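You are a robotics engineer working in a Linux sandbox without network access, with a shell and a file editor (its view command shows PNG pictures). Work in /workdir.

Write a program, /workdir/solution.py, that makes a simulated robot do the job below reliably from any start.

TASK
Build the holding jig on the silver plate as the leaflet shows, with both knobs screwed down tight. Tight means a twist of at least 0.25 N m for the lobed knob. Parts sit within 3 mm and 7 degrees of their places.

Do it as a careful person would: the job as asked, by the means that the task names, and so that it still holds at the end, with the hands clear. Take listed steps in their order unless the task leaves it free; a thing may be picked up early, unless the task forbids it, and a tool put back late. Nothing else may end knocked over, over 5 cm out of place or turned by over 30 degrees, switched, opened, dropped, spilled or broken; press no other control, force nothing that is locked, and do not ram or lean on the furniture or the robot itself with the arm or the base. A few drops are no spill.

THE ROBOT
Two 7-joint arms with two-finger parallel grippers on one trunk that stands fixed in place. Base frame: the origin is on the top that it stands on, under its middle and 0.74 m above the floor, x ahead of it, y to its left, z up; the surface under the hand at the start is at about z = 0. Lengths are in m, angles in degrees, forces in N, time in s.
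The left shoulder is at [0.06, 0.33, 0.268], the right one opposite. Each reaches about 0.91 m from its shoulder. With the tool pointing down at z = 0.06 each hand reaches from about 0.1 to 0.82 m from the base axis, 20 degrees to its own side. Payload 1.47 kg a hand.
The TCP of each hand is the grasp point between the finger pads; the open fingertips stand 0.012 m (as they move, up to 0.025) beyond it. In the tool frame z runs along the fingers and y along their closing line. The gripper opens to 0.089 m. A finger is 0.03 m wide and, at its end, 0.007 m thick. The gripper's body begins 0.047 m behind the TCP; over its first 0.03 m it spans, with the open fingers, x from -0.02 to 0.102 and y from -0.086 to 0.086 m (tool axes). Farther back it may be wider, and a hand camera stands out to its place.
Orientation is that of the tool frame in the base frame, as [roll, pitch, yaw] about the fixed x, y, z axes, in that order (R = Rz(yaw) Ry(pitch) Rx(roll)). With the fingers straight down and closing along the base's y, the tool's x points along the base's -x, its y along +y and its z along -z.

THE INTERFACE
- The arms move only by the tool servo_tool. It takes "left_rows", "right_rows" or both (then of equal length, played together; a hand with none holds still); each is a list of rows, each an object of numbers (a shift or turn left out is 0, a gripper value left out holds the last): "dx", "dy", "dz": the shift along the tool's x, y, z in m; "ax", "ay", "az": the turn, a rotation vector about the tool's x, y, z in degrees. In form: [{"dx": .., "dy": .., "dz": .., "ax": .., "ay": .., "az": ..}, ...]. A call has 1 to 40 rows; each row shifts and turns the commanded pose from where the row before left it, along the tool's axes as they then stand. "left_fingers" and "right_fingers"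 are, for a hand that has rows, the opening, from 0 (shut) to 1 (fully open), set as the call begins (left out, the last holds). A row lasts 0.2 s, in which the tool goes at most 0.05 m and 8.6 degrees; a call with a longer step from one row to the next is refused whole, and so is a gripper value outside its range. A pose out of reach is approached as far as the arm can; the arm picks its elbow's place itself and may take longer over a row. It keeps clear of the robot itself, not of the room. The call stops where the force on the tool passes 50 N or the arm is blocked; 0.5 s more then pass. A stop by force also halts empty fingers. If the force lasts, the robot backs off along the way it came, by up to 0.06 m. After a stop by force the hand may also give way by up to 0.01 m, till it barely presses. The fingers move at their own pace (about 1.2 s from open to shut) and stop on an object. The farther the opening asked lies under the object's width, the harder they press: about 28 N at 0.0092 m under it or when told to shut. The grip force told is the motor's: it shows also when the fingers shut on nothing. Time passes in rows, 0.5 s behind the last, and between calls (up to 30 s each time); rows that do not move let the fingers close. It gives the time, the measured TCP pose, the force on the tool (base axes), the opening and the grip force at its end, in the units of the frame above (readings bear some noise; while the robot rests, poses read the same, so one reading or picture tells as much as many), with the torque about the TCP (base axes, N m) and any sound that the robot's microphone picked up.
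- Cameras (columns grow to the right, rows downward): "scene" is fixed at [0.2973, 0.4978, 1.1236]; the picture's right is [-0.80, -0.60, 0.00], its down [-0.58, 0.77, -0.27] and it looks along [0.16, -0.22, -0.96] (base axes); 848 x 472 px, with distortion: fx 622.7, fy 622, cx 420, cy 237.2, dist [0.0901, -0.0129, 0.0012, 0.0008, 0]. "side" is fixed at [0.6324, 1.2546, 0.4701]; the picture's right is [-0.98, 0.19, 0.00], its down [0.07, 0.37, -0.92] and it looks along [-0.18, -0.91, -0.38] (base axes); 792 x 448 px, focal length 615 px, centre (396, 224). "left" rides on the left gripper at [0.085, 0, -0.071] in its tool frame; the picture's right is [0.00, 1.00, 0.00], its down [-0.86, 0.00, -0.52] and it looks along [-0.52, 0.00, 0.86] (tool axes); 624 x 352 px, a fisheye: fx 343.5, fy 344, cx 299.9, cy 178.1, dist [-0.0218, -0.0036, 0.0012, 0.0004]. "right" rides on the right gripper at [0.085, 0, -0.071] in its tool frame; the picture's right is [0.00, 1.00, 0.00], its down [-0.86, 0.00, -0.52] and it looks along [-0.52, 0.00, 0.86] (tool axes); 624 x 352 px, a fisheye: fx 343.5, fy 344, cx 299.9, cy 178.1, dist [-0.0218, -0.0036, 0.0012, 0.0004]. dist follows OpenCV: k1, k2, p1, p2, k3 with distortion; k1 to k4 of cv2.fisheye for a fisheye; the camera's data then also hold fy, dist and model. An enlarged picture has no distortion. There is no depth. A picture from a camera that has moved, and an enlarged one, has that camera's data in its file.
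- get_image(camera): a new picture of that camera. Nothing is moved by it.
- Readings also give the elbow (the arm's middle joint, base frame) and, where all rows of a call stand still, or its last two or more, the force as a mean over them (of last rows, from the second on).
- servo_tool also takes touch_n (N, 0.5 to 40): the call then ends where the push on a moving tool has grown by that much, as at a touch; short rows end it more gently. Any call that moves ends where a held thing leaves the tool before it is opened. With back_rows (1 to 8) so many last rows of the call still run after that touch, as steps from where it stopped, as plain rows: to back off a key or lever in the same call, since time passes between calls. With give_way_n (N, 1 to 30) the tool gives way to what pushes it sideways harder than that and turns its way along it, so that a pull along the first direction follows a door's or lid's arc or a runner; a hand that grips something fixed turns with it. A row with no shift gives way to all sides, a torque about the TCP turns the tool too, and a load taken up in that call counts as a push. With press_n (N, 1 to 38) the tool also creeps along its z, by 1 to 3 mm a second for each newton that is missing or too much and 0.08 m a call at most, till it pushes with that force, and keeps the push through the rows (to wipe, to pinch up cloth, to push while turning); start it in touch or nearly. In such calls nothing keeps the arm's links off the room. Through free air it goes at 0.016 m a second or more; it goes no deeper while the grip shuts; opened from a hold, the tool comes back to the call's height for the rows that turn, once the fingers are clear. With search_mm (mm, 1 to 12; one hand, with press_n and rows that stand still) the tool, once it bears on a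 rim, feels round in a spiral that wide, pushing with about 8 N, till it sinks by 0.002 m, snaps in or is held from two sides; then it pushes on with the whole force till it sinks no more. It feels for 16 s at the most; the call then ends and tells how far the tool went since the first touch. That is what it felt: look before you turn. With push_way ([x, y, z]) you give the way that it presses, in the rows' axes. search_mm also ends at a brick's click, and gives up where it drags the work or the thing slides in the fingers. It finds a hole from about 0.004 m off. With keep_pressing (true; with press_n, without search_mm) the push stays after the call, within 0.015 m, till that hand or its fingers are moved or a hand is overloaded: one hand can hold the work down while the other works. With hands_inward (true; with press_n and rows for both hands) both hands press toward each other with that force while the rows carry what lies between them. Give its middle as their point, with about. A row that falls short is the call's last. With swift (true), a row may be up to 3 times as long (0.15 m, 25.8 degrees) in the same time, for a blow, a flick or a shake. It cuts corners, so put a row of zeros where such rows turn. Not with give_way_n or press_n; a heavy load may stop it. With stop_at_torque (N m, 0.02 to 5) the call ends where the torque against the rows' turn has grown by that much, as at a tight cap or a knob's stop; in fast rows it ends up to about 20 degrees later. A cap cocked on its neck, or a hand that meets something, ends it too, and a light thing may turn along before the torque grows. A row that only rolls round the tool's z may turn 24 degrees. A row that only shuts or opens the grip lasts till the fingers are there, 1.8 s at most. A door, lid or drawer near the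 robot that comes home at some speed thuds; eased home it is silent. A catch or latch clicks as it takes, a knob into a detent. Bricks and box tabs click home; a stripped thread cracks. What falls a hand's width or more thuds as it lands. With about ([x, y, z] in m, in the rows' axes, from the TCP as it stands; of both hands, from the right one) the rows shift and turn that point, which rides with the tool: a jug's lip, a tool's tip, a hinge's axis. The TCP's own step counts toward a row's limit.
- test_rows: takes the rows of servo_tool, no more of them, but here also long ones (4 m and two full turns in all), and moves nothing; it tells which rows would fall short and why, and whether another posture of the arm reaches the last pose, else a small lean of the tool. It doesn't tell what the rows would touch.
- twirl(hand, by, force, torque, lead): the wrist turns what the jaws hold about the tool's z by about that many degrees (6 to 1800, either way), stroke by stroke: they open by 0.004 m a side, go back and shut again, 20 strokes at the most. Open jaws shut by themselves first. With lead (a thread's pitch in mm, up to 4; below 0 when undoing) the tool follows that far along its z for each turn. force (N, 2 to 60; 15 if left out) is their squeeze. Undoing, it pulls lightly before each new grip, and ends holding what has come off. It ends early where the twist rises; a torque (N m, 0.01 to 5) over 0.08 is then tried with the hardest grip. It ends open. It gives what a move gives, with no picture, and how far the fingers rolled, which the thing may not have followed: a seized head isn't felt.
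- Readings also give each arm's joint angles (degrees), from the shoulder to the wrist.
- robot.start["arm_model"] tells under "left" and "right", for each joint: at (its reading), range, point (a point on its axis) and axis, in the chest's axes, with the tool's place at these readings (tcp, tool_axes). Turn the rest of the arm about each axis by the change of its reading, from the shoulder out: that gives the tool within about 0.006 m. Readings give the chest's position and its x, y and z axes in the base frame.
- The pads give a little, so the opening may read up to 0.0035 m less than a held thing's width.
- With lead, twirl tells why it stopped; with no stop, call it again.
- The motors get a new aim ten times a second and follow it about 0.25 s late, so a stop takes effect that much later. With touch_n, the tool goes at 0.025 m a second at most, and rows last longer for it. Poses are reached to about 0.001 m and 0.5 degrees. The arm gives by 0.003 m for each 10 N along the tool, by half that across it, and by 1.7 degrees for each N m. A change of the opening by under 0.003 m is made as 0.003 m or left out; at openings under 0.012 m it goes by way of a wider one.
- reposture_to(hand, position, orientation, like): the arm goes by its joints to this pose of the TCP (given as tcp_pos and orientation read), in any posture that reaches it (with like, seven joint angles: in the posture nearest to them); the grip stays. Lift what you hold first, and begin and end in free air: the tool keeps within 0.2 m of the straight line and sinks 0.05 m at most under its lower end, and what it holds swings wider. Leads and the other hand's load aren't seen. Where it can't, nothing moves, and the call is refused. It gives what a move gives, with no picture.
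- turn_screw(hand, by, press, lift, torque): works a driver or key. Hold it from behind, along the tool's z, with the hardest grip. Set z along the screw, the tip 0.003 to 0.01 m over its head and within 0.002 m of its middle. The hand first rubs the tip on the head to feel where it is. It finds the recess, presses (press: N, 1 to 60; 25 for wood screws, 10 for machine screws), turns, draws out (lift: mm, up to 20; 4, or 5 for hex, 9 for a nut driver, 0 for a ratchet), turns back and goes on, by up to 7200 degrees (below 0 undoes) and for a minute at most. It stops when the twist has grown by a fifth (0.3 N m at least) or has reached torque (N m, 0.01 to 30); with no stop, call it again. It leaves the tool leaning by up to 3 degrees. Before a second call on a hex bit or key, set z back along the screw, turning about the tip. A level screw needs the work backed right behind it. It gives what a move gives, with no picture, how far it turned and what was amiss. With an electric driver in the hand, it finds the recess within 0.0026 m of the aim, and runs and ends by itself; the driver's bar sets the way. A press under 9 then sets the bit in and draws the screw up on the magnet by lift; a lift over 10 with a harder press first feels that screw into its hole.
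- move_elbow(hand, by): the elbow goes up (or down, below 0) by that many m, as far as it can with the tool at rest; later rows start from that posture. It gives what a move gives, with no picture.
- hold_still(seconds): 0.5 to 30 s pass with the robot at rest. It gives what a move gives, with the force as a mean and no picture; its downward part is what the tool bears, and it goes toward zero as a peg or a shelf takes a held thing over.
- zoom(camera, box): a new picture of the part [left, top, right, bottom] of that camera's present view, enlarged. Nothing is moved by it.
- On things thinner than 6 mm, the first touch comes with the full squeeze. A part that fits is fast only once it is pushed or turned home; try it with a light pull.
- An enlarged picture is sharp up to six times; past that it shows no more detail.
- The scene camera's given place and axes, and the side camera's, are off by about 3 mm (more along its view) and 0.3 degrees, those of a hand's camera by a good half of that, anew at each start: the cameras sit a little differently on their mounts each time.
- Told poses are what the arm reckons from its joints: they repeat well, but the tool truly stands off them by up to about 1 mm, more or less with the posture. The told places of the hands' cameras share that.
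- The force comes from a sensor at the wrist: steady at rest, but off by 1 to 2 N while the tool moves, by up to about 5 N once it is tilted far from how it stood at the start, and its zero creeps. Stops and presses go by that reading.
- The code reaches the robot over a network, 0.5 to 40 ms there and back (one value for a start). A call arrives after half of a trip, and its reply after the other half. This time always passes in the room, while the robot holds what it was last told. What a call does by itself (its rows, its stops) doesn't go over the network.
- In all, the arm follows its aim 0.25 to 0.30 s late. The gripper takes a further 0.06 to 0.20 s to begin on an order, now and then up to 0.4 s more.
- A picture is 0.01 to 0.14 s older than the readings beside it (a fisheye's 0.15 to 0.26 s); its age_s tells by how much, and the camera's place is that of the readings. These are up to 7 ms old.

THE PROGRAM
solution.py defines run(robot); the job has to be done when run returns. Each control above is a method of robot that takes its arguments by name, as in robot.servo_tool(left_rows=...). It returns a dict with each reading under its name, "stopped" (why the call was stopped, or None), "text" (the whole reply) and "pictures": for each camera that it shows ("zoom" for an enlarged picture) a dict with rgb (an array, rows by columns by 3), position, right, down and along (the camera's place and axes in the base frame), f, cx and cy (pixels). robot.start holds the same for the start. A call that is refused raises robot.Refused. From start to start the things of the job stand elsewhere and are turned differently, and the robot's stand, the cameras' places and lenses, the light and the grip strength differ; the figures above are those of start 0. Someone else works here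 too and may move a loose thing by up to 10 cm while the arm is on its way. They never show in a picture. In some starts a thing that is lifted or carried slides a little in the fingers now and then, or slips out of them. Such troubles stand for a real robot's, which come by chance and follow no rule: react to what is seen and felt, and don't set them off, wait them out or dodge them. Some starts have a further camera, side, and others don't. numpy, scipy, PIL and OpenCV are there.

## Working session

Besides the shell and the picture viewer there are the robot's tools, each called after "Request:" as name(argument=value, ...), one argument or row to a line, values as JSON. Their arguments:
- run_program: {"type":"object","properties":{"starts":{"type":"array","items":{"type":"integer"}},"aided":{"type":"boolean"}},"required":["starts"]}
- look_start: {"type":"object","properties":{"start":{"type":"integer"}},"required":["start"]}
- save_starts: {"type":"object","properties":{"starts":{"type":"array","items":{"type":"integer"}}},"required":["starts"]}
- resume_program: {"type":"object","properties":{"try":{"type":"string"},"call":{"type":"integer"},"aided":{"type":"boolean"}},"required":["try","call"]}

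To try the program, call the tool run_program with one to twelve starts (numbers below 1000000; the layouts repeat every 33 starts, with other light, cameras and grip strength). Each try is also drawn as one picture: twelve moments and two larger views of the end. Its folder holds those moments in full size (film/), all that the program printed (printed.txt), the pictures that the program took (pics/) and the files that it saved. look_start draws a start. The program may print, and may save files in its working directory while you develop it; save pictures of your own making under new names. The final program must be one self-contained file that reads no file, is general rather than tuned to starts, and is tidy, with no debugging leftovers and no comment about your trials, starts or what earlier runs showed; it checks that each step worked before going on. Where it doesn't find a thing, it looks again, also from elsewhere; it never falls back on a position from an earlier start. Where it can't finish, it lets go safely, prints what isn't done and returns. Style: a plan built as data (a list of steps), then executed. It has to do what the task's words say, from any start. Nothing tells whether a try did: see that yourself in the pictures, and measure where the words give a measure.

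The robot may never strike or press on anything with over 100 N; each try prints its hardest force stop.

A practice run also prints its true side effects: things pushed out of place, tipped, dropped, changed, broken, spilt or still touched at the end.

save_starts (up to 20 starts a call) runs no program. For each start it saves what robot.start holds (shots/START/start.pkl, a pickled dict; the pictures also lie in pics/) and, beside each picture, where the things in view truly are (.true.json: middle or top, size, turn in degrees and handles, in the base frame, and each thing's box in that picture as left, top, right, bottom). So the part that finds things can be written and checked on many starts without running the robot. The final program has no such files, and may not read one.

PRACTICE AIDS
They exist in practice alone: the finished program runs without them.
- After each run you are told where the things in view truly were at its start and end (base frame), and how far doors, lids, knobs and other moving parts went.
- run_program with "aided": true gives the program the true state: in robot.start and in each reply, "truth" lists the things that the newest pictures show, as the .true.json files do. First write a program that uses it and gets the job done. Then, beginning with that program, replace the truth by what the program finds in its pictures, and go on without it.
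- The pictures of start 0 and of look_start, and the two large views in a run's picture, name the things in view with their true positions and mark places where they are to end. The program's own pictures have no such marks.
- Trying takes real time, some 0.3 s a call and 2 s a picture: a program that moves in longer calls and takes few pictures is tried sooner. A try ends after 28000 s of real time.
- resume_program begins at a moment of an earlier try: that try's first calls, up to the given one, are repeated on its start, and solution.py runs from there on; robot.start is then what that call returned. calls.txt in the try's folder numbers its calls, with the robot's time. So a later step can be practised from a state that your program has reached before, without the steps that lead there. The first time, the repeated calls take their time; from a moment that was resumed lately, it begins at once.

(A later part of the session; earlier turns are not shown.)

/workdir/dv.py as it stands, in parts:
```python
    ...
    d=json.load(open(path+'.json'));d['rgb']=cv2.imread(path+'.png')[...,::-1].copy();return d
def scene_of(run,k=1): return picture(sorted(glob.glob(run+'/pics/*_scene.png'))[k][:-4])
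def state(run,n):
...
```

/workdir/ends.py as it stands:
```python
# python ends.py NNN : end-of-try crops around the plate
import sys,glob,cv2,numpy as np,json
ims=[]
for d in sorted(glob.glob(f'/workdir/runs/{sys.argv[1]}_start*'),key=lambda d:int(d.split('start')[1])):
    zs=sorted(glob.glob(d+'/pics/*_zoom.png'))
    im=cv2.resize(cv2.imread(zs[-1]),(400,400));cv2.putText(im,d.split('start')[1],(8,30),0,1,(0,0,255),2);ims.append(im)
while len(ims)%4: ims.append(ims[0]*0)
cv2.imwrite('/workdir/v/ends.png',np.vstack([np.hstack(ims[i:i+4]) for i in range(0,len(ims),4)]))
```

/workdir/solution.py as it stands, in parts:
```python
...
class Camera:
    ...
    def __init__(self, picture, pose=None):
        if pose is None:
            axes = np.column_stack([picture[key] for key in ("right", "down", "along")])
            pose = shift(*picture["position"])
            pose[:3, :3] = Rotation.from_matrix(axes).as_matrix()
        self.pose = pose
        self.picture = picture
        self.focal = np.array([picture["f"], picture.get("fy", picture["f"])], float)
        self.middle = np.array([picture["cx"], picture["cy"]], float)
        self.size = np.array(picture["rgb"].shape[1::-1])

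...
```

Request:
run_program(
  starts=[32,200,203,205,207,210,215,218,220,223,225,227],
)

```text
start 32: the program ran to its end; ended at 1209 s after 392 calls; force stops 0; side effects: none; picture: runs/031_start32/film.png
truly, at the start (base frame, m): jig plate middle [0.455, 0.351, 0.06], turned 133.0 degrees; riser block middle [0.768, 0.416, 0.021], turned -135.0 degrees; load cell middle [0.805, 0.461, 0.016], turned 92.0 degrees; rest pad middle [0.571, 0.518, 0.029], turned -136.0 degrees; probe holder middle [0.721, 0.482, 0.037], turned -136.0 degrees; touch probe middle [0.639, 0.494, 0.041], turned -136.0 degrees; stop post middle [0.595, 0.453, 0.047], turned -136.0 degrees; clamp tower middle [0.787, 0.544, 0.057], turned -136.0 degrees; clamp arm middle [0.746, 0.597, 0.032], turned -136.0 degrees; brass washer middle [0.698, 0.639, 0.032], turned -136.0 degrees; riser block middle [0.209, 0.0, 0.032], turned -132.0 degrees; load cell middle [0.349, 0.042, 0.016], turned -27.0 degrees; rest pad middle [0.116, 0.089, 0.029], turned -132.0 degrees; probe holder middle [0.314, -0.025, 0.017], turned 140.0 degrees; touch probe middle [0.186, 0.071, 0.041], turned -132.0 degrees; stop post middle [0.146, 0.026, 0.047], turned -132.0 degrees
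truly, at the end (base frame, m): jig plate middle [0.455, 0.351, 0.06], turned 133.0 degrees; riser block middle [0.412, 0.371, 0.028], turned 134.0 degrees; load cell middle [0.412, 0.371, 0.055], turned 126.0 degrees; rest pad middle [0.473, 0.307, 0.07], turned -151.0 degrees; probe holder middle [0.528, 0.359, 0.033], turned 133.0 degrees; touch probe middle [0.52, 0.352, 0.069], turned -15.0 degrees; stop post middle [0.434, 0.271, 0.043], turned 161.0 degrees; clamp tower middle [0.369, 0.416, 0.053], turned -47.0 degrees; clamp arm middle [0.381, 0.403, 0.093], turned -46.0 degrees; brass washer middle [0.511, 0.266, 0.105], turned 29.0 degrees; riser block middle [0.472, 0.307, 0.028], turned 133.0 degrees; load cell middle [0.472, 0.307, 0.055], turned -59.0 degrees; rest pad middle [0.413, 0.37, 0.07], turned 147.0 degrees; probe holder middle [0.467, 0.424, 0.033], turned 133.0 degrees; touch probe middle [0.459, 0.416, 0.069], turned -98.0 degrees; stop post middle [0.373, 0.335, 0.043], turned -136.0 degrees
left stop post: done.
right stop post: done.
left riser block: the move was stopped in row 17 (left hand): the held thing left the tool.
left riser block: done.
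right riser block: done.
left load cell: done.
right load cell: done.
left rest pad: done.
right rest pad: done.
left probe holder: done.
right probe holder: done.
left touch probe: done.
right touch probe: done.
left clamp tower: done.
right clamp tower: done.
left clamp arm: done.
right clamp arm: done.
left brass washer: done.
right brass washer: done.
left lobed knob: done.
right lobed knob: done.

start 200: the program ran to its end; ended at 1242 s after 441 calls; force stops 0; side effects: none; picture: runs/031_start200/film.png
truly, at the start (base frame, m): jig plate middle [0.454, 0.338, 0.06], turned -135.0 degrees; riser block middle [0.677, 0.339, 0.021], turned 67.0 degrees; load cell middle [0.742, 0.443, 0.016], turned -46.0 degrees; rest pad middle [0.564, 0.531, 0.029], turned -135.0 degrees; probe holder middle [0.861, 0.481, 0.017], turned 90.0 degrees; touch probe middle [0.632, 0.509, 0.041], turned -135.0 degrees; stop post middle [0.59, 0.467, 0.047], turned -135.0 degrees; clamp tower middle [0.779, 0.562, 0.057], turned -135.0 degrees; clamp arm middle [0.737, 0.614, 0.032], turned -135.0 degrees; brass washer middle [0.688, 0.655, 0.032], turned -135.0 degrees; riser block middle [0.296, -0.041, 0.021], turned 122.0 degrees; load cell middle [0.25, 0.127, 0.029], turned -135.0 degrees; rest pad middle [0.136, 0.104, 0.029], turned -135.0 degrees; probe holder middle [0.344, 0.057, 0.023], turned -136.0 degrees; touch probe middle [0.205, 0.082, 0.041], turned -135.0 degrees; stop post middle [0.163, 0.04, 0.047], turned -135.0 degrees
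truly, at the end (base frame, m): jig plate middle [0.454, 0.338, 0.06], turned -135.0 degrees; riser block middle [0.436, 0.294, 0.028], turned 45.0 degrees; load cell middle [0.499, 0.357, 0.055], turned 53.0 degrees; rest pad middle [0.499, 0.357, 0.07], turned -150.0 degrees; probe holder middle [0.382, 0.348, 0.033], turned -135.0 degrees; touch probe middle [0.452, 0.403, 0.069], turned -58.0 degrees; stop post middle [0.536, 0.319, 0.043], turned -178.0 degrees; clamp tower middle [0.392, 0.25, 0.053], turned 45.0 degrees; clamp arm middle [0.405, 0.263, 0.093], turned 45.0 degrees; brass washer middle [0.538, 0.396, 0.105], turned 160.0 degrees; riser block middle [0.498, 0.356, 0.028], turned 45.0 degrees; load cell middle [0.437, 0.294, 0.055], turned -30.0 degrees; rest pad middle [0.437, 0.295, 0.07], turned 16.0 degrees; probe holder middle [0.444, 0.411, 0.033], turned -135.0 degrees; touch probe middle [0.39, 0.341, 0.069], turned 58.0 degrees; stop post middle [0.474, 0.256, 0.043], turned -32.0 degrees
left stop post: done.
right stop post: done.
left riser block: the move was stopped in row 6 (left hand): the held thing left the tool.
left riser block: done.
right riser block: done.
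left load cell: done.
right load cell: done.
left rest pad: done.
right rest pad: done.
left probe holder: done.
right probe holder: done.
left touch probe: done.
right touch probe: done.
left clamp tower: done.
right clamp tower: done.
left clamp arm: done.
right clamp arm: done.
left brass washer: done.
right brass washer: done.
left lobed knob: done.
right lobed knob: done.

start 203: the program ran to its end; ended at 1179 s after 411 calls; force stops 0; side effects: none; picture: runs/031_start203/film.png
truly, at the start (base frame, m): jig plate middle [0.433, 0.364, 0.06], turned -55.0 degrees; riser block middle [0.718, 0.375, 0.021], turned -27.0 degrees; load cell middle [0.68, 0.577, 0.029], turned -128.0 degrees; rest pad middle [0.571, 0.541, 0.029], turned -128.0 degrees; probe holder middle [0.755, 0.405, 0.017], turned -27.0 degrees; touch probe middle [0.642, 0.527, 0.041], turned -128.0 degrees; stop post middle [0.605, 0.48, 0.047], turned -128.0 degrees; clamp tower middle [0.781, 0.598, 0.057], turned -128.0 degrees; clamp arm middle [0.733, 0.644, 0.032], turned -128.0 degrees; brass washer middle [0.679, 0.679, 0.032], turned -128.0 degrees; riser block middle [0.269, -0.031, 0.021], turned 28.0 degrees; load cell middle [0.327, 0.003, 0.016], turned 145.0 degrees; rest pad middle [0.089, 0.137, 0.029], turned -145.0 degrees; probe holder middle [0.403, 0.079, 0.017], turned 161.0 degrees; touch probe middle [0.153, 0.104, 0.041], turned -145.0 degrees; stop post middle [0.104, 0.069, 0.047], turned -145.0 degrees
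truly, at the end (base frame, m): jig plate middle [0.434, 0.364, 0.06], turned -55.0 degrees; riser block middle [0.424, 0.411, 0.028], turned 125.0 degrees; load cell middle [0.424, 0.411, 0.055], turned -153.0 degrees; rest pad middle [0.425, 0.41, 0.07], turned 126.0 degrees; probe holder middle [0.412, 0.295, 0.033], turned -55.0 degrees; touch probe middle [0.37, 0.373, 0.069], turned 124.0 degrees; stop post middle [0.467, 0.441, 0.043], turned 110.0 degrees; clamp tower middle [0.509, 0.288, 0.053], turned 125.0 degrees; clamp arm middle [0.5, 0.302, 0.093], turned 124.0 degrees; brass washer middle [0.391, 0.457, 0.105], turned -85.0 degrees; riser block middle [0.474, 0.338, 0.028], turned 125.0 degrees; load cell middle [0.475, 0.338, 0.055], turned -174.0 degrees; rest pad middle [0.475, 0.338, 0.07], turned -173.0 degrees; probe holder middle [0.361, 0.367, 0.033], turned -55.0 degrees; touch probe middle [0.42, 0.301, 0.069], turned 47.0 degrees; stop post middle [0.517, 0.369, 0.043], turned -129.0 degrees
left stop post: done.
right stop post: done.
left riser block: done.
right riser block: done.
left load cell: done.
right load cell: done.
left rest pad: done.
right rest pad: done.
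left probe holder: done.
right probe holder: done.
left touch probe: done.
right touch probe: done.
left clamp tower: done.
right clamp tower: done.
left clamp arm: done.
right clamp arm: done.
left brass washer: done.
right brass washer: done.
left lobed knob: done.
right lobed knob: done.

start 205: the program ran to its end; ended at 1218 s after 403 calls; force stops 0; side effects: none; picture: runs/031_start205/film.png
truly, at the start (base frame, m): jig plate middle [0.489, 0.373, 0.06], turned -135.0 degrees; riser block middle [0.795, 0.463, 0.021], turned 12.0 degrees; load cell middle [0.711, 0.602, 0.029], turned -136.0 degrees; rest pad middle [0.597, 0.582, 0.029], turned -136.0 degrees; probe holder middle [0.712, 0.448, 0.024], turned -133.0 degrees; touch probe middle [0.665, 0.559, 0.041], turned -136.0 degrees; stop post middle [0.622, 0.517, 0.047], turned -136.0 degrees; clamp tower middle [0.813, 0.608, 0.057], turned -136.0 degrees; clamp arm middle [0.773, 0.661, 0.032], turned -136.0 degrees; brass washer middle [0.725, 0.704, 0.032], turned -136.0 degrees; riser block middle [0.341, 0.018, 0.021], turned 106.0 degrees; load cell middle [0.274, -0.045, 0.016], turned 156.0 degrees; rest pad middle [0.129, 0.191, 0.029], turned -152.0 degrees; probe holder middle [0.452, 0.095, 0.017], turned 110.0 degrees; touch probe middle [0.188, 0.15, 0.041], turned -152.0 degrees; stop post middle [0.135, 0.122, 0.047], turned -152.0 degrees
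truly, at the end (base frame, m): jig plate middle [0.489, 0.373, 0.06], turned -135.0 degrees; riser block middle [0.472, 0.329, 0.028], turned 45.0 degrees; load cell middle [0.472, 0.33, 0.055], turned -87.0 degrees; rest pad middle [0.534, 0.392, 0.07], turned -120.0 degrees; probe holder middle [0.48, 0.445, 0.033], turned -135.0 degrees; touch probe middle [0.488, 0.438, 0.069], turned -165.0 degrees; stop post middle [0.571, 0.355, 0.043], turned -122.0 degrees; clamp tower middle [0.428, 0.285, 0.053], turned 46.0 degrees; clamp arm middle [0.44, 0.298, 0.093], turned 46.0 degrees; brass washer middle [0.432, 0.29, 0.105], turned -120.0 degrees; riser block middle [0.534, 0.392, 0.028], turned 45.0 degrees; load cell middle [0.534, 0.392, 0.055], turned -130.0 degrees; rest pad middle [0.472, 0.33, 0.07], turned -14.0 degrees; probe holder middle [0.417, 0.383, 0.033], turned -136.0 degrees; touch probe middle [0.425, 0.376, 0.069], turned 22.0 degrees; stop post middle [0.509, 0.292, 0.043], turned -30.0 degrees
left stop post: done.
right stop post: done.
left riser block: done.
right riser block: done.
left load cell: done.
right load cell: done.
left rest pad: done.
right rest pad: done.
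left probe holder: the move was stopped in row 22 (left hand): the held thing left the tool.
left probe holder: done.
right probe holder: done.
left touch probe: done.
right touch probe: done.
left clamp tower: done.
right clamp tower: done.
left clamp arm: the move was stopped in row 8 (left hand): the held thing left the tool.
left clamp arm: done.
right clamp arm: done.
left brass washer: done.
right brass washer: done.
left lobed knob: done.
right lobed knob: done.

start 207: the program ran to its end; ended at 1146 s after 365 calls; force stops 0; side effects: none; picture: runs/031_start207/film.png
truly, at the start (base frame, m): jig plate middle [0.454, 0.338, 0.06], turned -135.0 degrees; riser block middle [0.731, 0.417, 0.021], turned -79.0 degrees; load cell middle [0.681, 0.373, 0.016], turned 143.0 degrees; rest pad middle [0.572, 0.546, 0.029], turned -130.0 degrees; probe holder middle [0.824, 0.412, 0.017], turned 47.0 degrees; touch probe middle [0.643, 0.531, 0.041], turned -130.0 degrees; stop post middle [0.605, 0.485, 0.047], turned -130.0 degrees; clamp tower middle [0.784, 0.598, 0.057], turned -130.0 degrees; clamp arm middle [0.737, 0.645, 0.032], turned -130.0 degrees; brass washer middle [0.685, 0.682, 0.032], turned -130.0 degrees; riser block middle [0.301, -0.047, 0.021], turned 59.0 degrees; load cell middle [0.364, 0.009, 0.016], turned -134.0 degrees; rest pad middle [0.122, 0.12, 0.029], turned -148.0 degrees; probe holder middle [0.261, 0.055, 0.037], turned -148.0 degrees; touch probe middle [0.184, 0.083, 0.041], turned -148.0 degrees; stop post middle [0.133, 0.051, 0.047], turned -148.0 degrees
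truly, at the end (base frame, m): jig plate middle [0.454, 0.338, 0.06], turned -135.0 degrees; riser block middle [0.498, 0.357, 0.028], turned -135.0 degrees; load cell middle [0.498, 0.356, 0.055], turned 105.0 degrees; rest pad middle [0.498, 0.356, 0.07], turned -60.0 degrees; probe holder middle [0.382, 0.348, 0.033], turned -136.0 degrees; touch probe middle [0.451, 0.403, 0.069], turned -135.0 degrees; stop post middle [0.536, 0.319, 0.043], turned -121.0 degrees; clamp tower middle [0.392, 0.251, 0.053], turned 45.0 degrees; clamp arm middle [0.404, 0.263, 0.093], turned 45.0 degrees; brass washer middle [0.537, 0.396, 0.105], turned -124.0 degrees; riser block middle [0.436, 0.294, 0.028], turned -135.0 degrees; load cell middle [0.436, 0.294, 0.055], turned -14.0 degrees; rest pad middle [0.437, 0.294, 0.07], turned 14.0 degrees; probe holder middle [0.444, 0.411, 0.033], turned -135.0 degrees; touch probe middle [0.389, 0.341, 0.069], turned 33.0 degrees; stop post middle [0.473, 0.256, 0.043], turned -74.0 degrees
left stop post: done.
right stop post: done.
left riser block: done.
right riser block: done.
left load cell: done.
right load cell: done.
left rest pad: done.
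right rest pad: done.
left probe holder: done.
right probe holder: done.
left touch probe: done.
right touch probe: done.
left clamp tower: done.
right clamp tower: done.
left clamp arm: done.
right clamp arm: done.
left brass washer: done.
right brass washer: done.
left lobed knob: done.
right lobed knob: done.

start 210: the program ran to its end; ended at 2150 s after 648 calls; force stops 0; side effects: none; picture: runs/031_start210/film.png
truly, at the start (base frame, m): jig plate middle [0.454, 0.338, 0.06], turned -135.0 degrees; riser block middle [0.692, 0.384, 0.021], turned -9.0 degrees; load cell middle [0.666, 0.567, 0.029], turned -137.0 degrees; rest pad middle [0.552, 0.548, 0.029], turned -137.0 degrees; probe holder middle [0.834, 0.421, 0.017], turned 33.0 degrees; touch probe middle [0.619, 0.524, 0.041], turned -137.0 degrees; stop post middle [0.576, 0.483, 0.047], turned -137.0 degrees; clamp tower middle [0.768, 0.571, 0.057], turned -137.0 degrees; clamp arm middle [0.728, 0.625, 0.032], turned -137.0 degrees; brass washer middle [0.68, 0.668, 0.032], turned -137.0 degrees; riser block middle [0.34, 0.018, 0.021], turned -49.0 degrees; load cell middle [0.305, -0.023, 0.016], turned -160.0 degrees; rest pad middle [0.124, 0.11, 0.029], turned -129.0 degrees; probe holder middle [0.277, 0.093, 0.037], turned -129.0 degrees; touch probe middle [0.194, 0.095, 0.041], turned -129.0 degrees; stop post middle [0.156, 0.048, 0.047], turned -129.0 degrees
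truly, at the end (base frame, m): jig plate middle [0.454, 0.338, 0.06], turned -135.0 degrees; riser block middle [0.498, 0.356, 0.028], turned 45.0 degrees; load cell middle [0.499, 0.356, 0.055], turned -46.0 degrees; rest pad middle [0.499, 0.356, 0.07], turned -165.0 degrees; probe holder middle [0.382, 0.348, 0.033], turned -135.0 degrees; touch probe middle [0.452, 0.402, 0.069], turned 166.0 degrees; stop post middle [0.536, 0.319, 0.043], turned -136.0 degrees; clamp tower middle [0.392, 0.25, 0.053], turned 45.0 degrees; clamp arm middle [0.53, 0.388, 0.093], turned -134.0 degrees; brass washer middle [0.537, 0.396, 0.105], turned -134.0 degrees; riser block middle [0.436, 0.294, 0.028], turned -135.0 degrees; load cell middle [0.436, 0.293, 0.055], turned -108.0 degrees; rest pad middle [0.436, 0.294, 0.07], turned 30.0 degrees; probe holder middle [0.444, 0.41, 0.033], turned -135.0 degrees; touch probe middle [0.389, 0.34, 0.069], turned 15.0 degrees; stop post middle [0.473, 0.256, 0.043], turned -13.0 degrees
left stop post: done.
right stop post: done.
left riser block: done.
right riser block: the move was stopped in row 6 (left hand): the held thing left the tool.
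right riser block: done.
left load cell: done.
right load cell: done.
left rest pad: done.
right rest pad: done.
left probe holder: done.
right probe holder: the probe holder lies where it cannot be grasped.
right probe holder: done.
left touch probe: done.
right touch probe: done.
left clamp tower: done.
right clamp tower: done.
left clamp arm: the move was stopped in row 12 (left hand): the held thing left the tool.
left clamp arm: done.
right clamp arm: done.
left brass washer: done.
right brass washer: done.
left lobed knob: done.
right lobed knob: done.

start 215: the program ran to its end; ended at 1284 s after 414 calls; force stops 0; side effects: none; picture: runs/031_start215/film.png
truly, at the start (base frame, m): jig plate middle [0.454, 0.338, 0.06], turned -135.0 degrees; riser block middle [0.644, 0.437, 0.032], turned -135.0 degrees; load cell middle [0.717, 0.406, 0.016], turned -4.0 degrees; rest pad middle [0.556, 0.53, 0.029], turned -135.0 degrees; probe holder middle [0.837, 0.428, 0.017], turned 29.0 degrees; touch probe middle [0.624, 0.508, 0.041], turned -135.0 degrees; stop post middle [0.582, 0.465, 0.047], turned -135.0 degrees; clamp tower middle [0.77, 0.562, 0.057], turned -135.0 degrees; clamp arm middle [0.729, 0.614, 0.032], turned -135.0 degrees; brass washer middle [0.679, 0.655, 0.032], turned -135.0 degrees; riser block middle [0.269, -0.07, 0.021], turned -114.0 degrees; load cell middle [0.289, -0.009, 0.016], turned -27.0 degrees; rest pad middle [0.115, 0.104, 0.029], turned -133.0 degrees; probe holder middle [0.267, 0.078, 0.037], turned -133.0 degrees; touch probe middle [0.185, 0.085, 0.041], turned -133.0 degrees; stop post middle [0.144, 0.041, 0.047], turned -133.0 degrees
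truly, at the end (base frame, m): jig plate middle [0.454, 0.338, 0.06], turned -135.0 degrees; riser block middle [0.498, 0.357, 0.028], turned 45.0 degrees; load cell middle [0.498, 0.357, 0.055], turned -150.0 degrees; rest pad middle [0.499, 0.357, 0.07], turned -150.0 degrees; probe holder middle [0.382, 0.347, 0.033], turned -135.0 degrees; touch probe middle [0.451, 0.403, 0.069], turned 60.0 degrees; stop post middle [0.536, 0.319, 0.043], turned -123.0 degrees; clamp tower middle [0.392, 0.25, 0.053], turned 45.0 degrees; clamp arm middle [0.405, 0.263, 0.093], turned 45.0 degrees; brass washer middle [0.538, 0.396, 0.105], turned 0.0 degrees; riser block middle [0.436, 0.294, 0.028], turned -135.0 degrees; load cell middle [0.436, 0.294, 0.055], turned -149.0 degrees; rest pad middle [0.436, 0.293, 0.07], turned -165.0 degrees; probe holder middle [0.444, 0.411, 0.033], turned -135.0 degrees; touch probe middle [0.389, 0.34, 0.069], turned 178.0 degrees; stop post middle [0.473, 0.257, 0.043], turned 112.0 degrees
left stop post: done.
right stop post: the move was stopped in row 20 (left hand): the held thing left the tool.
right stop post: done.
left riser block: done.
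right riser block: done.
left load cell: done.
right load cell: done.
left rest pad: done.
right rest pad: done.
left probe holder: done.
right probe holder: the probe holder lies where it cannot be grasped.
right probe holder: done.
left touch probe: done.
right touch probe: the move was stopped in row 9 (left hand): the held thing left the tool.
right touch probe: done.
left clamp tower: done.
right clamp tower: done.
left clamp arm: done.
right clamp arm: done.
left brass washer: done.
right brass washer: done.
left lobed knob: done.
right lobed knob: done.

start 218: the program ran to its end; ended at 1199 s after 387 calls; force stops 0; side effects: none; picture: runs/031_start218/film.png
truly, at the start (base frame, m): jig plate middle [0.429, 0.276, 0.06], turned -44.0 degrees; riser block middle [0.712, 0.357, 0.021], turned 101.0 degrees; load cell middle [0.641, 0.518, 0.029], turned -135.0 degrees; rest pad middle [0.528, 0.496, 0.029], turned -135.0 degrees; probe holder middle [0.756, 0.471, 0.017], turned 158.0 degrees; touch probe middle [0.597, 0.474, 0.041], turned -135.0 degrees; stop post middle [0.554, 0.431, 0.047], turned -135.0 degrees; clamp tower middle [0.743, 0.527, 0.057], turned -135.0 degrees; clamp arm middle [0.702, 0.579, 0.032], turned -135.0 degrees; brass washer middle [0.653, 0.62, 0.032], turned -135.0 degrees; riser block middle [0.16, -0.014, 0.032], turned -137.0 degrees; load cell middle [0.224, -0.098, 0.016], turned 100.0 degrees; rest pad middle [0.075, 0.082, 0.029], turned -137.0 degrees; probe holder middle [0.305, -0.026, 0.017], turned 133.0 degrees; touch probe middle [0.143, 0.058, 0.041], turned -137.0 degrees; stop post middle [0.099, 0.017, 0.047], turned -137.0 degrees
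truly, at the end (base frame, m): jig plate middle [0.429, 0.276, 0.06], turned -44.0 degrees; riser block middle [0.473, 0.258, 0.028], turned -44.0 degrees; load cell middle [0.474, 0.258, 0.055], turned 101.0 degrees; rest pad middle [0.411, 0.319, 0.07], turned 166.0 degrees; probe holder middle [0.42, 0.203, 0.033], turned -43.0 degrees; touch probe middle [0.428, 0.211, 0.069], turned 123.0 degrees; stop post middle [0.446, 0.357, 0.043], turned 179.0 degrees; clamp tower middle [0.518, 0.216, 0.053], turned 136.0 degrees; clamp arm middle [0.505, 0.228, 0.093], turned 136.0 degrees; brass washer middle [0.369, 0.359, 0.105], turned 61.0 degrees; riser block middle [0.41, 0.319, 0.028], turned -43.0 degrees; load cell middle [0.41, 0.319, 0.055], turned -171.0 degrees; rest pad middle [0.474, 0.258, 0.07], turned 137.0 degrees; probe holder middle [0.357, 0.264, 0.033], turned -44.0 degrees; touch probe middle [0.364, 0.272, 0.069], turned 166.0 degrees; stop post middle [0.51, 0.297, 0.043], turned 105.0 degrees
left stop post: done.
right stop post: done.
left riser block: done.
right riser block: done.
left load cell: done.
right load cell: done.
left rest pad: done.
right rest pad: done.
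left probe holder: done.
right probe holder: done.
left touch probe: done.
right touch probe: done.
left clamp tower: done.
right clamp tower: done.
left clamp arm: done.
right clamp arm: done.
left brass washer: done.
right brass washer: done.
left lobed knob: done.
right lobed knob: done.

start 220: the program ran to its end; ended at 1243 s after 397 calls; force stops 0; side effects: none; picture: runs/031_start220/film.png
truly, at the start (base frame, m): jig plate middle [0.442, 0.353, 0.06], turned 142.0 degrees; riser block middle [0.807, 0.46, 0.021], turned -120.0 degrees; load cell middle [0.672, 0.564, 0.029], turned -124.0 degrees; rest pad middle [0.565, 0.521, 0.029], turned -124.0 degrees; probe holder middle [0.737, 0.436, 0.017], turned 174.0 degrees; touch probe middle [0.637, 0.512, 0.041], turned -124.0 degrees; stop post middle [0.603, 0.462, 0.047], turned -124.0 degrees; clamp tower middle [0.771, 0.591, 0.057], turned -124.0 degrees; clamp arm middle [0.72, 0.635, 0.032], turned -124.0 degrees; brass washer middle [0.664, 0.666, 0.032], turned -124.0 degrees; riser block middle [0.312, 0.001, 0.021], turned 169.0 degrees; load cell middle [0.25, 0.127, 0.029], turned -135.0 degrees; rest pad middle [0.136, 0.104, 0.029], turned -135.0 degrees; probe holder middle [0.179, -0.054, 0.017], turned -115.0 degrees; touch probe middle [0.205, 0.082, 0.041], turned -135.0 degrees; stop post middle [0.163, 0.04, 0.047], turned -135.0 degrees
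truly, at the end (base frame, m): jig plate middle [0.441, 0.353, 0.06], turned 142.0 degrees; riser block middle [0.396, 0.366, 0.028], turned 143.0 degrees; load cell middle [0.466, 0.312, 0.055], turned 167.0 degrees; rest pad middle [0.466, 0.312, 0.07], turned -128.0 degrees; probe holder middle [0.512, 0.372, 0.033], turned 142.0 degrees; touch probe middle [0.506, 0.363, 0.069], turned -8.0 degrees; stop post middle [0.433, 0.27, 0.043], turned 174.0 degrees; clamp tower middle [0.347, 0.404, 0.053], turned -38.0 degrees; clamp arm middle [0.361, 0.393, 0.093], turned -38.0 degrees; brass washer middle [0.509, 0.278, 0.105], turned -158.0 degrees; riser block middle [0.466, 0.312, 0.028], turned -38.0 degrees; load cell middle [0.397, 0.366, 0.055], turned -128.0 degrees; rest pad middle [0.397, 0.366, 0.07], turned -67.0 degrees; probe holder middle [0.443, 0.426, 0.033], turned 143.0 degrees; touch probe middle [0.436, 0.417, 0.069], turned -114.0 degrees; stop post middle [0.363, 0.324, 0.043], turned -81.0 degrees
left stop post: done.
right stop post: done.
left riser block: done.
right riser block: the fingers did not close on the riser block.
right riser block: done.
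left load cell: done.
right load cell: done.
left rest pad: done.
right rest pad: done.
left probe holder: done.
right probe holder: done.
left touch probe: done.
right touch probe: done.
left clamp tower: done.
right clamp tower: done.
left clamp arm: done.
right clamp arm: done.
left brass washer: done.
right brass washer: done.
left lobed knob: done.
right lobed knob: done.

start 223: the program ran to its end; ended at 1205 s after 405 calls; force stops 0; side effects: none; picture: runs/031_start223/film.png
truly, at the start (base frame, m): jig plate middle [0.473, 0.31, 0.06], turned 141.0 degrees; riser block middle [0.733, 0.39, 0.021], turned -104.0 degrees; load cell middle [0.682, 0.569, 0.029], turned -139.0 degrees; rest pad middle [0.567, 0.554, 0.029], turned -139.0 degrees; probe holder middle [0.805, 0.422, 0.017], turned 56.0 degrees; touch probe middle [0.634, 0.528, 0.041], turned -139.0 degrees; stop post middle [0.589, 0.488, 0.047], turned -139.0 degrees; clamp tower middle [0.784, 0.571, 0.057], turned -139.0 degrees; clamp arm middle [0.746, 0.626, 0.032], turned -139.0 degrees; brass washer middle [0.7, 0.67, 0.032], turned -139.0 degrees; riser block middle [0.295, -0.013, 0.021], turned 165.0 degrees; load cell middle [0.25, 0.127, 0.029], turned -135.0 degrees; rest pad middle [0.136, 0.104, 0.029], turned -135.0 degrees; probe holder middle [0.344, -0.002, 0.024], turned -52.0 degrees; touch probe middle [0.205, 0.082, 0.041], turned -135.0 degrees; stop post middle [0.163, 0.04, 0.047], turned -135.0 degrees
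truly, at the end (base frame, m): jig plate middle [0.473, 0.31, 0.06], turned 141.0 degrees; riser block middle [0.496, 0.269, 0.028], turned -39.0 degrees; load cell middle [0.497, 0.269, 0.055], turned -128.0 degrees; rest pad middle [0.497, 0.269, 0.07], turned 126.0 degrees; probe holder middle [0.476, 0.383, 0.033], turned 141.0 degrees; touch probe middle [0.537, 0.32, 0.069], turned -27.0 degrees; stop post middle [0.463, 0.227, 0.043], turned 125.0 degrees; clamp tower middle [0.379, 0.363, 0.053], turned -38.0 degrees; clamp arm middle [0.394, 0.352, 0.093], turned -39.0 degrees; brass washer middle [0.384, 0.36, 0.105], turned 140.0 degrees; riser block middle [0.428, 0.324, 0.028], turned 141.0 degrees; load cell middle [0.428, 0.324, 0.055], turned -109.0 degrees; rest pad middle [0.428, 0.325, 0.07], turned -69.0 degrees; probe holder middle [0.544, 0.328, 0.033], turned 141.0 degrees; touch probe middle [0.469, 0.375, 0.069], turned -95.0 degrees; stop post middle [0.394, 0.283, 0.043], turned -71.0 degrees
left stop post: done.
right stop post: done.
left riser block: done.
right riser block: done.
left load cell: done.
right load cell: the move was stopped in row 7 (left hand): the held thing left the tool.
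right load cell: done.
left rest pad: done.
right rest pad: done.
left probe holder: the probe holder is not where it was.
left probe holder: done.
right probe holder: done.
left touch probe: done.
right touch probe: done.
left clamp tower: done.
right clamp tower: done.
left clamp arm: done.
right clamp arm: done.
left brass washer: done.
right brass washer: done.
left lobed knob: done.
right lobed knob: the lobed knob is not where it was.
right lobed knob: done.

start 225: the program ran to its end; ended at 1274 s after 423 calls; force stops 0; side effects: none; picture: runs/031_start225/film.png
truly, at the start (base frame, m): jig plate middle [0.454, 0.338, 0.06], turned -135.0 degrees; riser block middle [0.696, 0.356, 0.021], turned 128.0 degrees; load cell middle [0.761, 0.434, 0.016], turned 108.0 degrees; rest pad middle [0.561, 0.536, 0.029], turned -135.0 degrees; probe holder middle [0.847, 0.468, 0.017], turned 72.0 degrees; touch probe middle [0.63, 0.514, 0.041], turned -135.0 degrees; stop post middle [0.588, 0.471, 0.047], turned -135.0 degrees; clamp tower middle [0.776, 0.567, 0.057], turned -135.0 degrees; clamp arm middle [0.735, 0.619, 0.032], turned -135.0 degrees; brass washer middle [0.686, 0.66, 0.032], turned -135.0 degrees; riser block middle [0.188, 0.033, 0.032], turned -141.0 degrees; load cell middle [0.225, 0.146, 0.029], turned -141.0 degrees; rest pad middle [0.11, 0.135, 0.029], turned -141.0 degrees; probe holder middle [0.257, -0.12, 0.017], turned 34.0 degrees; touch probe middle [0.176, 0.106, 0.041], turned -141.0 degrees; stop post middle [0.13, 0.068, 0.047], turned -141.0 degrees
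truly, at the end (base frame, m): jig plate middle [0.454, 0.338, 0.06], turned -135.0 degrees; riser block middle [0.498, 0.356, 0.028], turned 45.0 degrees; load cell middle [0.498, 0.356, 0.055], turned 147.0 degrees; rest pad middle [0.499, 0.356, 0.07], turned -105.0 degrees; probe holder middle [0.382, 0.348, 0.033], turned -135.0 degrees; touch probe middle [0.452, 0.403, 0.069], turned -92.0 degrees; stop post middle [0.535, 0.319, 0.043], turned -104.0 degrees; clamp tower middle [0.392, 0.251, 0.053], turned 45.0 degrees; clamp arm middle [0.405, 0.263, 0.093], turned 45.0 degrees; brass washer middle [0.537, 0.396, 0.105], turned -127.0 degrees; riser block middle [0.436, 0.294, 0.028], turned -135.0 degrees; load cell middle [0.436, 0.295, 0.055], turned -59.0 degrees; rest pad middle [0.436, 0.295, 0.07], turned 31.0 degrees; probe holder middle [0.445, 0.41, 0.033], turned -135.0 degrees; touch probe middle [0.389, 0.34, 0.069], turned 15.0 degrees; stop post middle [0.473, 0.257, 0.043], turned 0.0 degrees
left stop post: done.
right stop post: done.
left riser block: the riser block would not go in.
left riser block: the riser block would not go in.
left riser block: done.
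right riser block: done.
left load cell: done.
right load cell: done.
left rest pad: done.
right rest pad: done.
left probe holder: done.
right probe holder: done.
left touch probe: done.
right touch probe: done.
left clamp tower: done.
right clamp tower: done.
left clamp arm: done.
right clamp arm: done.
left brass washer: done.
right brass washer: done.
left lobed knob: done.
right lobed knob: done.

start 227: the program ran to its end; ended at 1321 s after 424 calls; force stops 0; side effects: none; picture: runs/031_start227/film.png
truly, at the start (base frame, m): jig plate middle [0.454, 0.338, 0.06], turned -135.0 degrees; riser block middle [0.757, 0.417, 0.021], turned -38.0 degrees; load cell middle [0.675, 0.557, 0.029], turned -142.0 degrees; rest pad middle [0.56, 0.549, 0.029], turned -142.0 degrees; probe holder middle [0.863, 0.472, 0.017], turned 104.0 degrees; touch probe middle [0.625, 0.518, 0.041], turned -142.0 degrees; stop post middle [0.577, 0.482, 0.047], turned -142.0 degrees; clamp tower middle [0.777, 0.552, 0.057], turned -142.0 degrees; clamp arm middle [0.742, 0.609, 0.032], turned -142.0 degrees; brass washer middle [0.699, 0.656, 0.032], turned -142.0 degrees; riser block middle [0.232, 0.004, 0.032], turned -132.0 degrees; load cell middle [0.252, 0.121, 0.029], turned -132.0 degrees; rest pad middle [0.14, 0.093, 0.029], turned -132.0 degrees; probe holder middle [0.308, 0.006, 0.023], turned -134.0 degrees; touch probe middle [0.21, 0.074, 0.041], turned -132.0 degrees; stop post middle [0.17, 0.03, 0.047], turned -132.0 degrees
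truly, at the end (base frame, m): jig plate middle [0.454, 0.338, 0.06], turned -135.0 degrees; riser block middle [0.436, 0.294, 0.028], turned -135.0 degrees; load cell middle [0.499, 0.356, 0.055], turned -75.0 degrees; rest pad middle [0.499, 0.356, 0.07], turned -165.0 degrees; probe holder middle [0.382, 0.347, 0.033], turned -135.0 degrees; touch probe middle [0.452, 0.403, 0.069], turned 168.0 degrees; stop post middle [0.536, 0.319, 0.043], turned -106.0 degrees; clamp tower middle [0.392, 0.251, 0.053], turned 45.0 degrees; clamp arm middle [0.405, 0.263, 0.093], turned 45.0 degrees; brass washer middle [0.537, 0.396, 0.105], turned -120.0 degrees; riser block middle [0.498, 0.356, 0.028], turned -135.0 degrees; load cell middle [0.436, 0.294, 0.055], turned -30.0 degrees; rest pad middle [0.437, 0.295, 0.07], turned 15.0 degrees; probe holder middle [0.444, 0.41, 0.033], turned -135.0 degrees; touch probe middle [0.389, 0.34, 0.069], turned 0.0 degrees; stop post middle [0.473, 0.256, 0.043], turned -43.0 degrees
left stop post: done.
right stop post: done.
left riser block: the riser block would not go in.
left riser block: the riser block would not go in.
left riser block: done.
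right riser block: done.
left load cell: done.
right load cell: done.
left rest pad: done.
right rest pad: done.
left probe holder: done.
right probe holder: done.
left touch probe: done.
right touch probe: done.
left clamp tower: done.
right clamp tower: done.
left clamp arm: done.
right clamp arm: done.
left brass washer: done.
right brass washer: done.
left lobed knob: done.
right lobed knob: done.
```

```bash
cd /workdir && python ends.py 031 && ls runs/031_start210 && head -5 runs/031_start210/calls.txt && grep -c twirl runs/031_start*/calls.txt
```

```text
calls.txt
film
film.png
pics
printed.txt
solution.py
1 3.8 s servo_tool
2 8.0 s servo_tool
3 9.3 s reposture_to
4 9.3 s get_image
5 19.4 s servo_tool
runs/031_start200/calls.txt:5
runs/031_start203/calls.txt:6
runs/031_start205/calls.txt:6
runs/031_start207/calls.txt:5
runs/031_start210/calls.txt:5
runs/031_start215/calls.txt:6
runs/031_start218/calls.txt:6
runs/031_start220/calls.txt:6
runs/031_start223/calls.txt:6
runs/031_start225/calls.txt:5
runs/031_start227/calls.txt:6
runs/031_start32/calls.txt:6
```

View /workdir/v/ends.png

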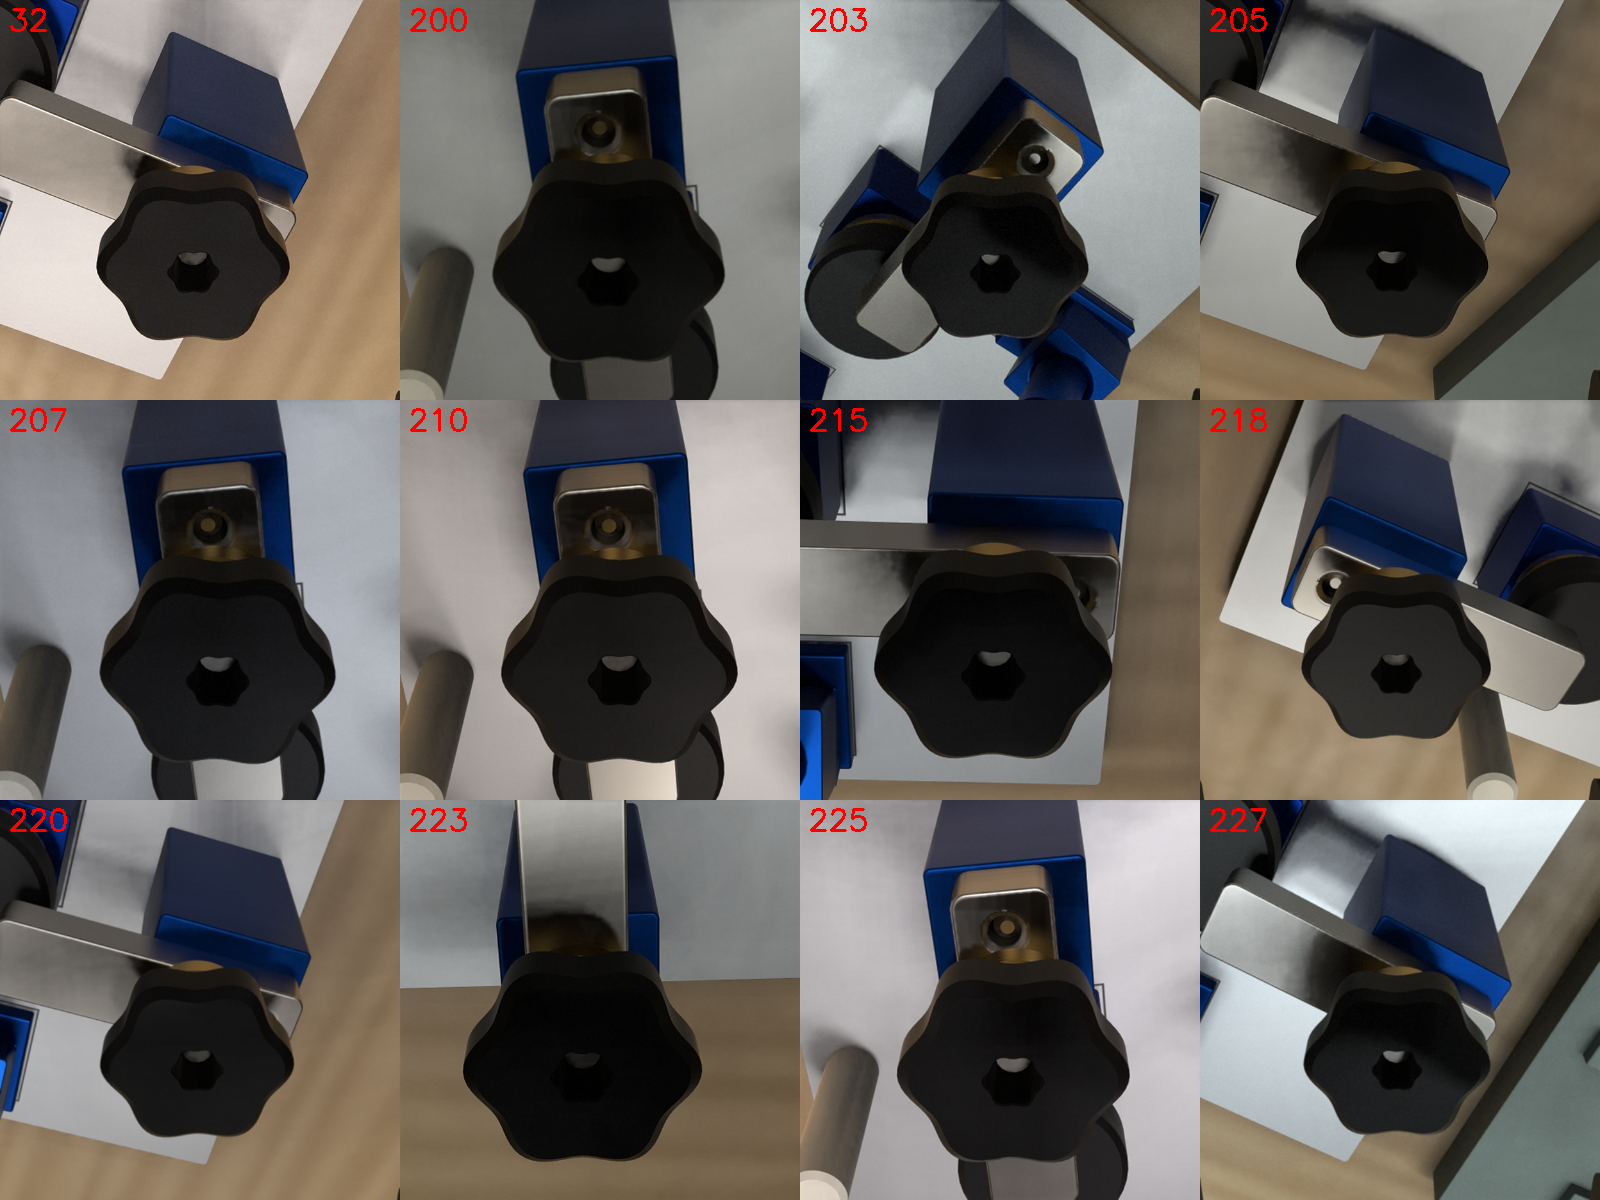

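View /workdir/runs/031_start210/film.png

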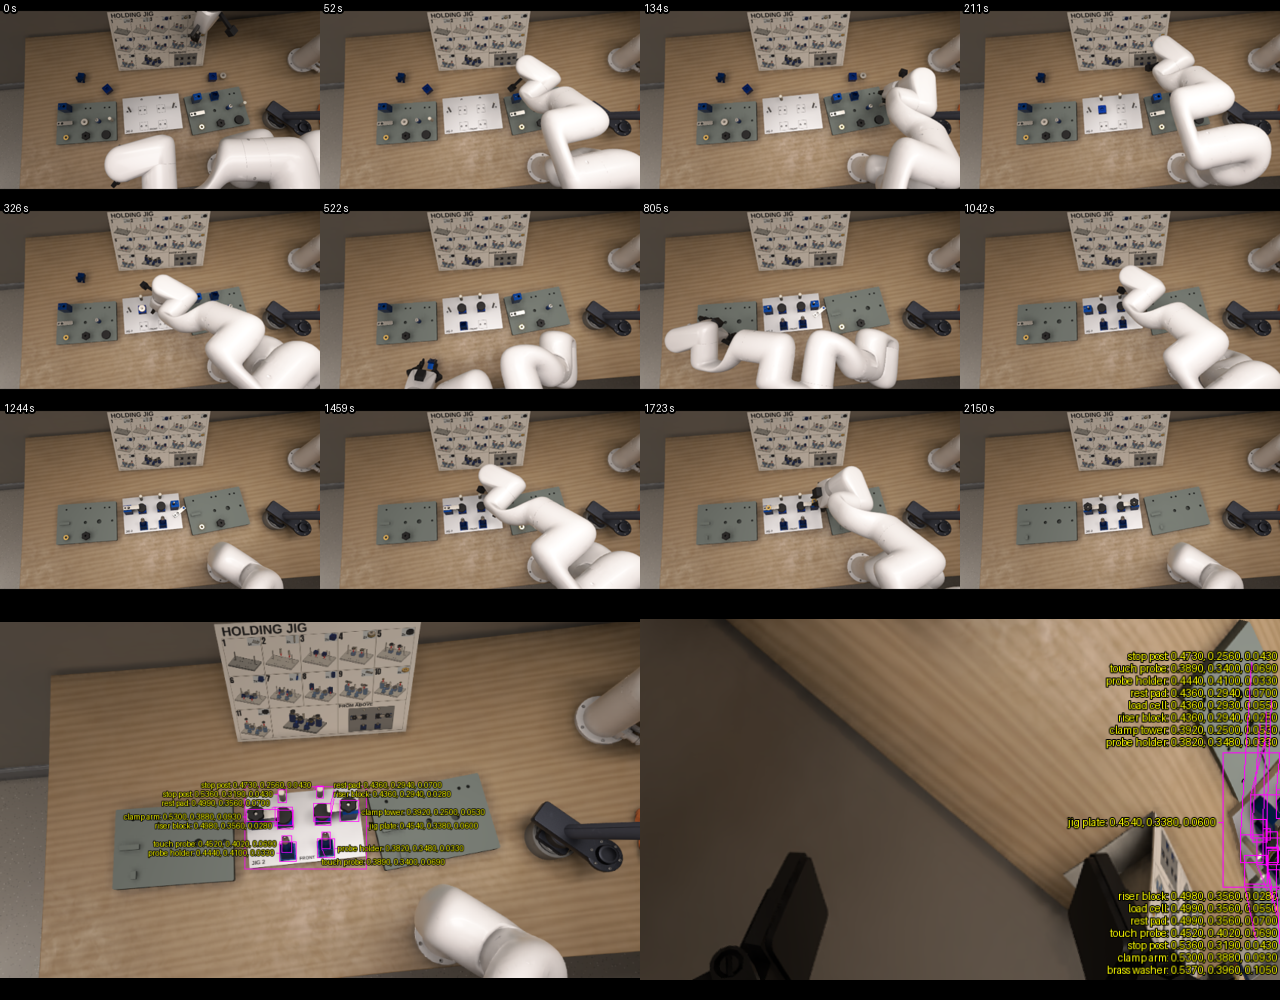

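```bash
cd /workdir && python - <<'E'
import glob,cv2,numpy as np,json
plates={32:(.455,.351),200:(.454,.338),203:(.434,.364),205:(.489,.373),207:(.454,.338),210:(.454,.338),215:(.454,.338),218:(.429,.276),220:(.441,.353),223:(.473,.31),225:(.454,.338),227:(.454,.338)}
ims=[]
for s,p in plates.items():
    d=f'runs/031_start{s}'
    f=sorted(glob.glob(d+'/film/*.png'))[-1]
    im=cv2.imread(f)
    c=json.load(open(sorted(glob.glob(d+'/pics/*_scene.json'))[0]))
    v=np.array([*p,0.06])-c['position']
    z=v@np.array(c['along']); x=c['cx']+c['f']*(v@np.array(c['right']))/z; y=c['cy']+c['f']*(v@np.array(c['down']))/z
    k=im.shape[1]/cv2.imread(sorted(glob.glob(d+'/pics/*_scene.png'))[0]).shape[1]
    r=int(0.175*c['f']/z*k)
    crop=cv2.getRectSubPix(im,(2*r,2*r),(x*k,y*k))
    crop=cv2.resize(crop,(400,400),interpolation=cv2.INTER_CUBIC)
    cv2.putText(crop,str(s),(8,30),0,1,(0,0,255),2);ims.append(crop)
cv2.imwrite('v/final_scenes.png',np.vstack([np.hstack(ims[i:i+4]) for i in range(0,12,4)]))
E
md5sum solution.py runs/031_start32/solution.py; sed -n 60,330p solution.py | grep -nE "^\s*#|\"\"\"" | head -70
```

```text
1d7d527a291d383fd2bbd670c3a8963d  solution.py
1d7d527a291d383fd2bbd670c3a8963d  runs/031_start32/solution.py
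30:    """The least rotation vector (radians) that turns direction a into direction b."""
35:    """Rotation vector (radians, in a's axes) that turns pose a into pose b."""
40:    """The distance (millimetres) and the angle (degrees) between two poses."""
50:    """A pose set level on the bench."""
55:    """The pose shifted by step[:3] and turned by step[3:] about a point."""
60:    """Points along line segments, and for each point the index of its segment."""
68:    """A nearly convex body, skinned over a stack of rings that are given in millimetres."""
81:        """The mesh's edges: starts, ends, and the normals of the faces on either side."""
94:        """Points all over the surface."""
108:        """Which of the lines origin + t * ray run through the solid for first < t < last."""
123:    """A cylinder along z, with chamfers at its lower and upper end."""
132:    """A polygon in the xy plane, drawn out from one height to another."""
137:    """A box whose upright edges may be rounded."""
147:    """A steel pin under a part's foot."""
152:    """The rims of a hole that opens along the z axis of a pose."""
158:    """Solids and hole rims, with points along their edges for matching to pictures."""
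184:        """Which lines of sight (in the model's frame) the solids block, but for a point's own."""
196:    """One model made of several, each given with its pose."""
206:    """A model at a pose in the base frame; for a part of the jig, also its kind."""
224:        """Which points lie at least so deep within the thing."""
230:# ---------------------------------------------------------------------------------------------
231:# The things of the job (all sizes in millimetres)
232:# ---------------------------------------------------------------------------------------------
241:    """A kind of part.  Its origin lies at its foot, and it goes in against its z axis."""
263:        """The corners on which it can lie, measured from its centre of mass."""
268:        """The ways it can lie on a level surface: for each, the upward direction in every twin."""
```

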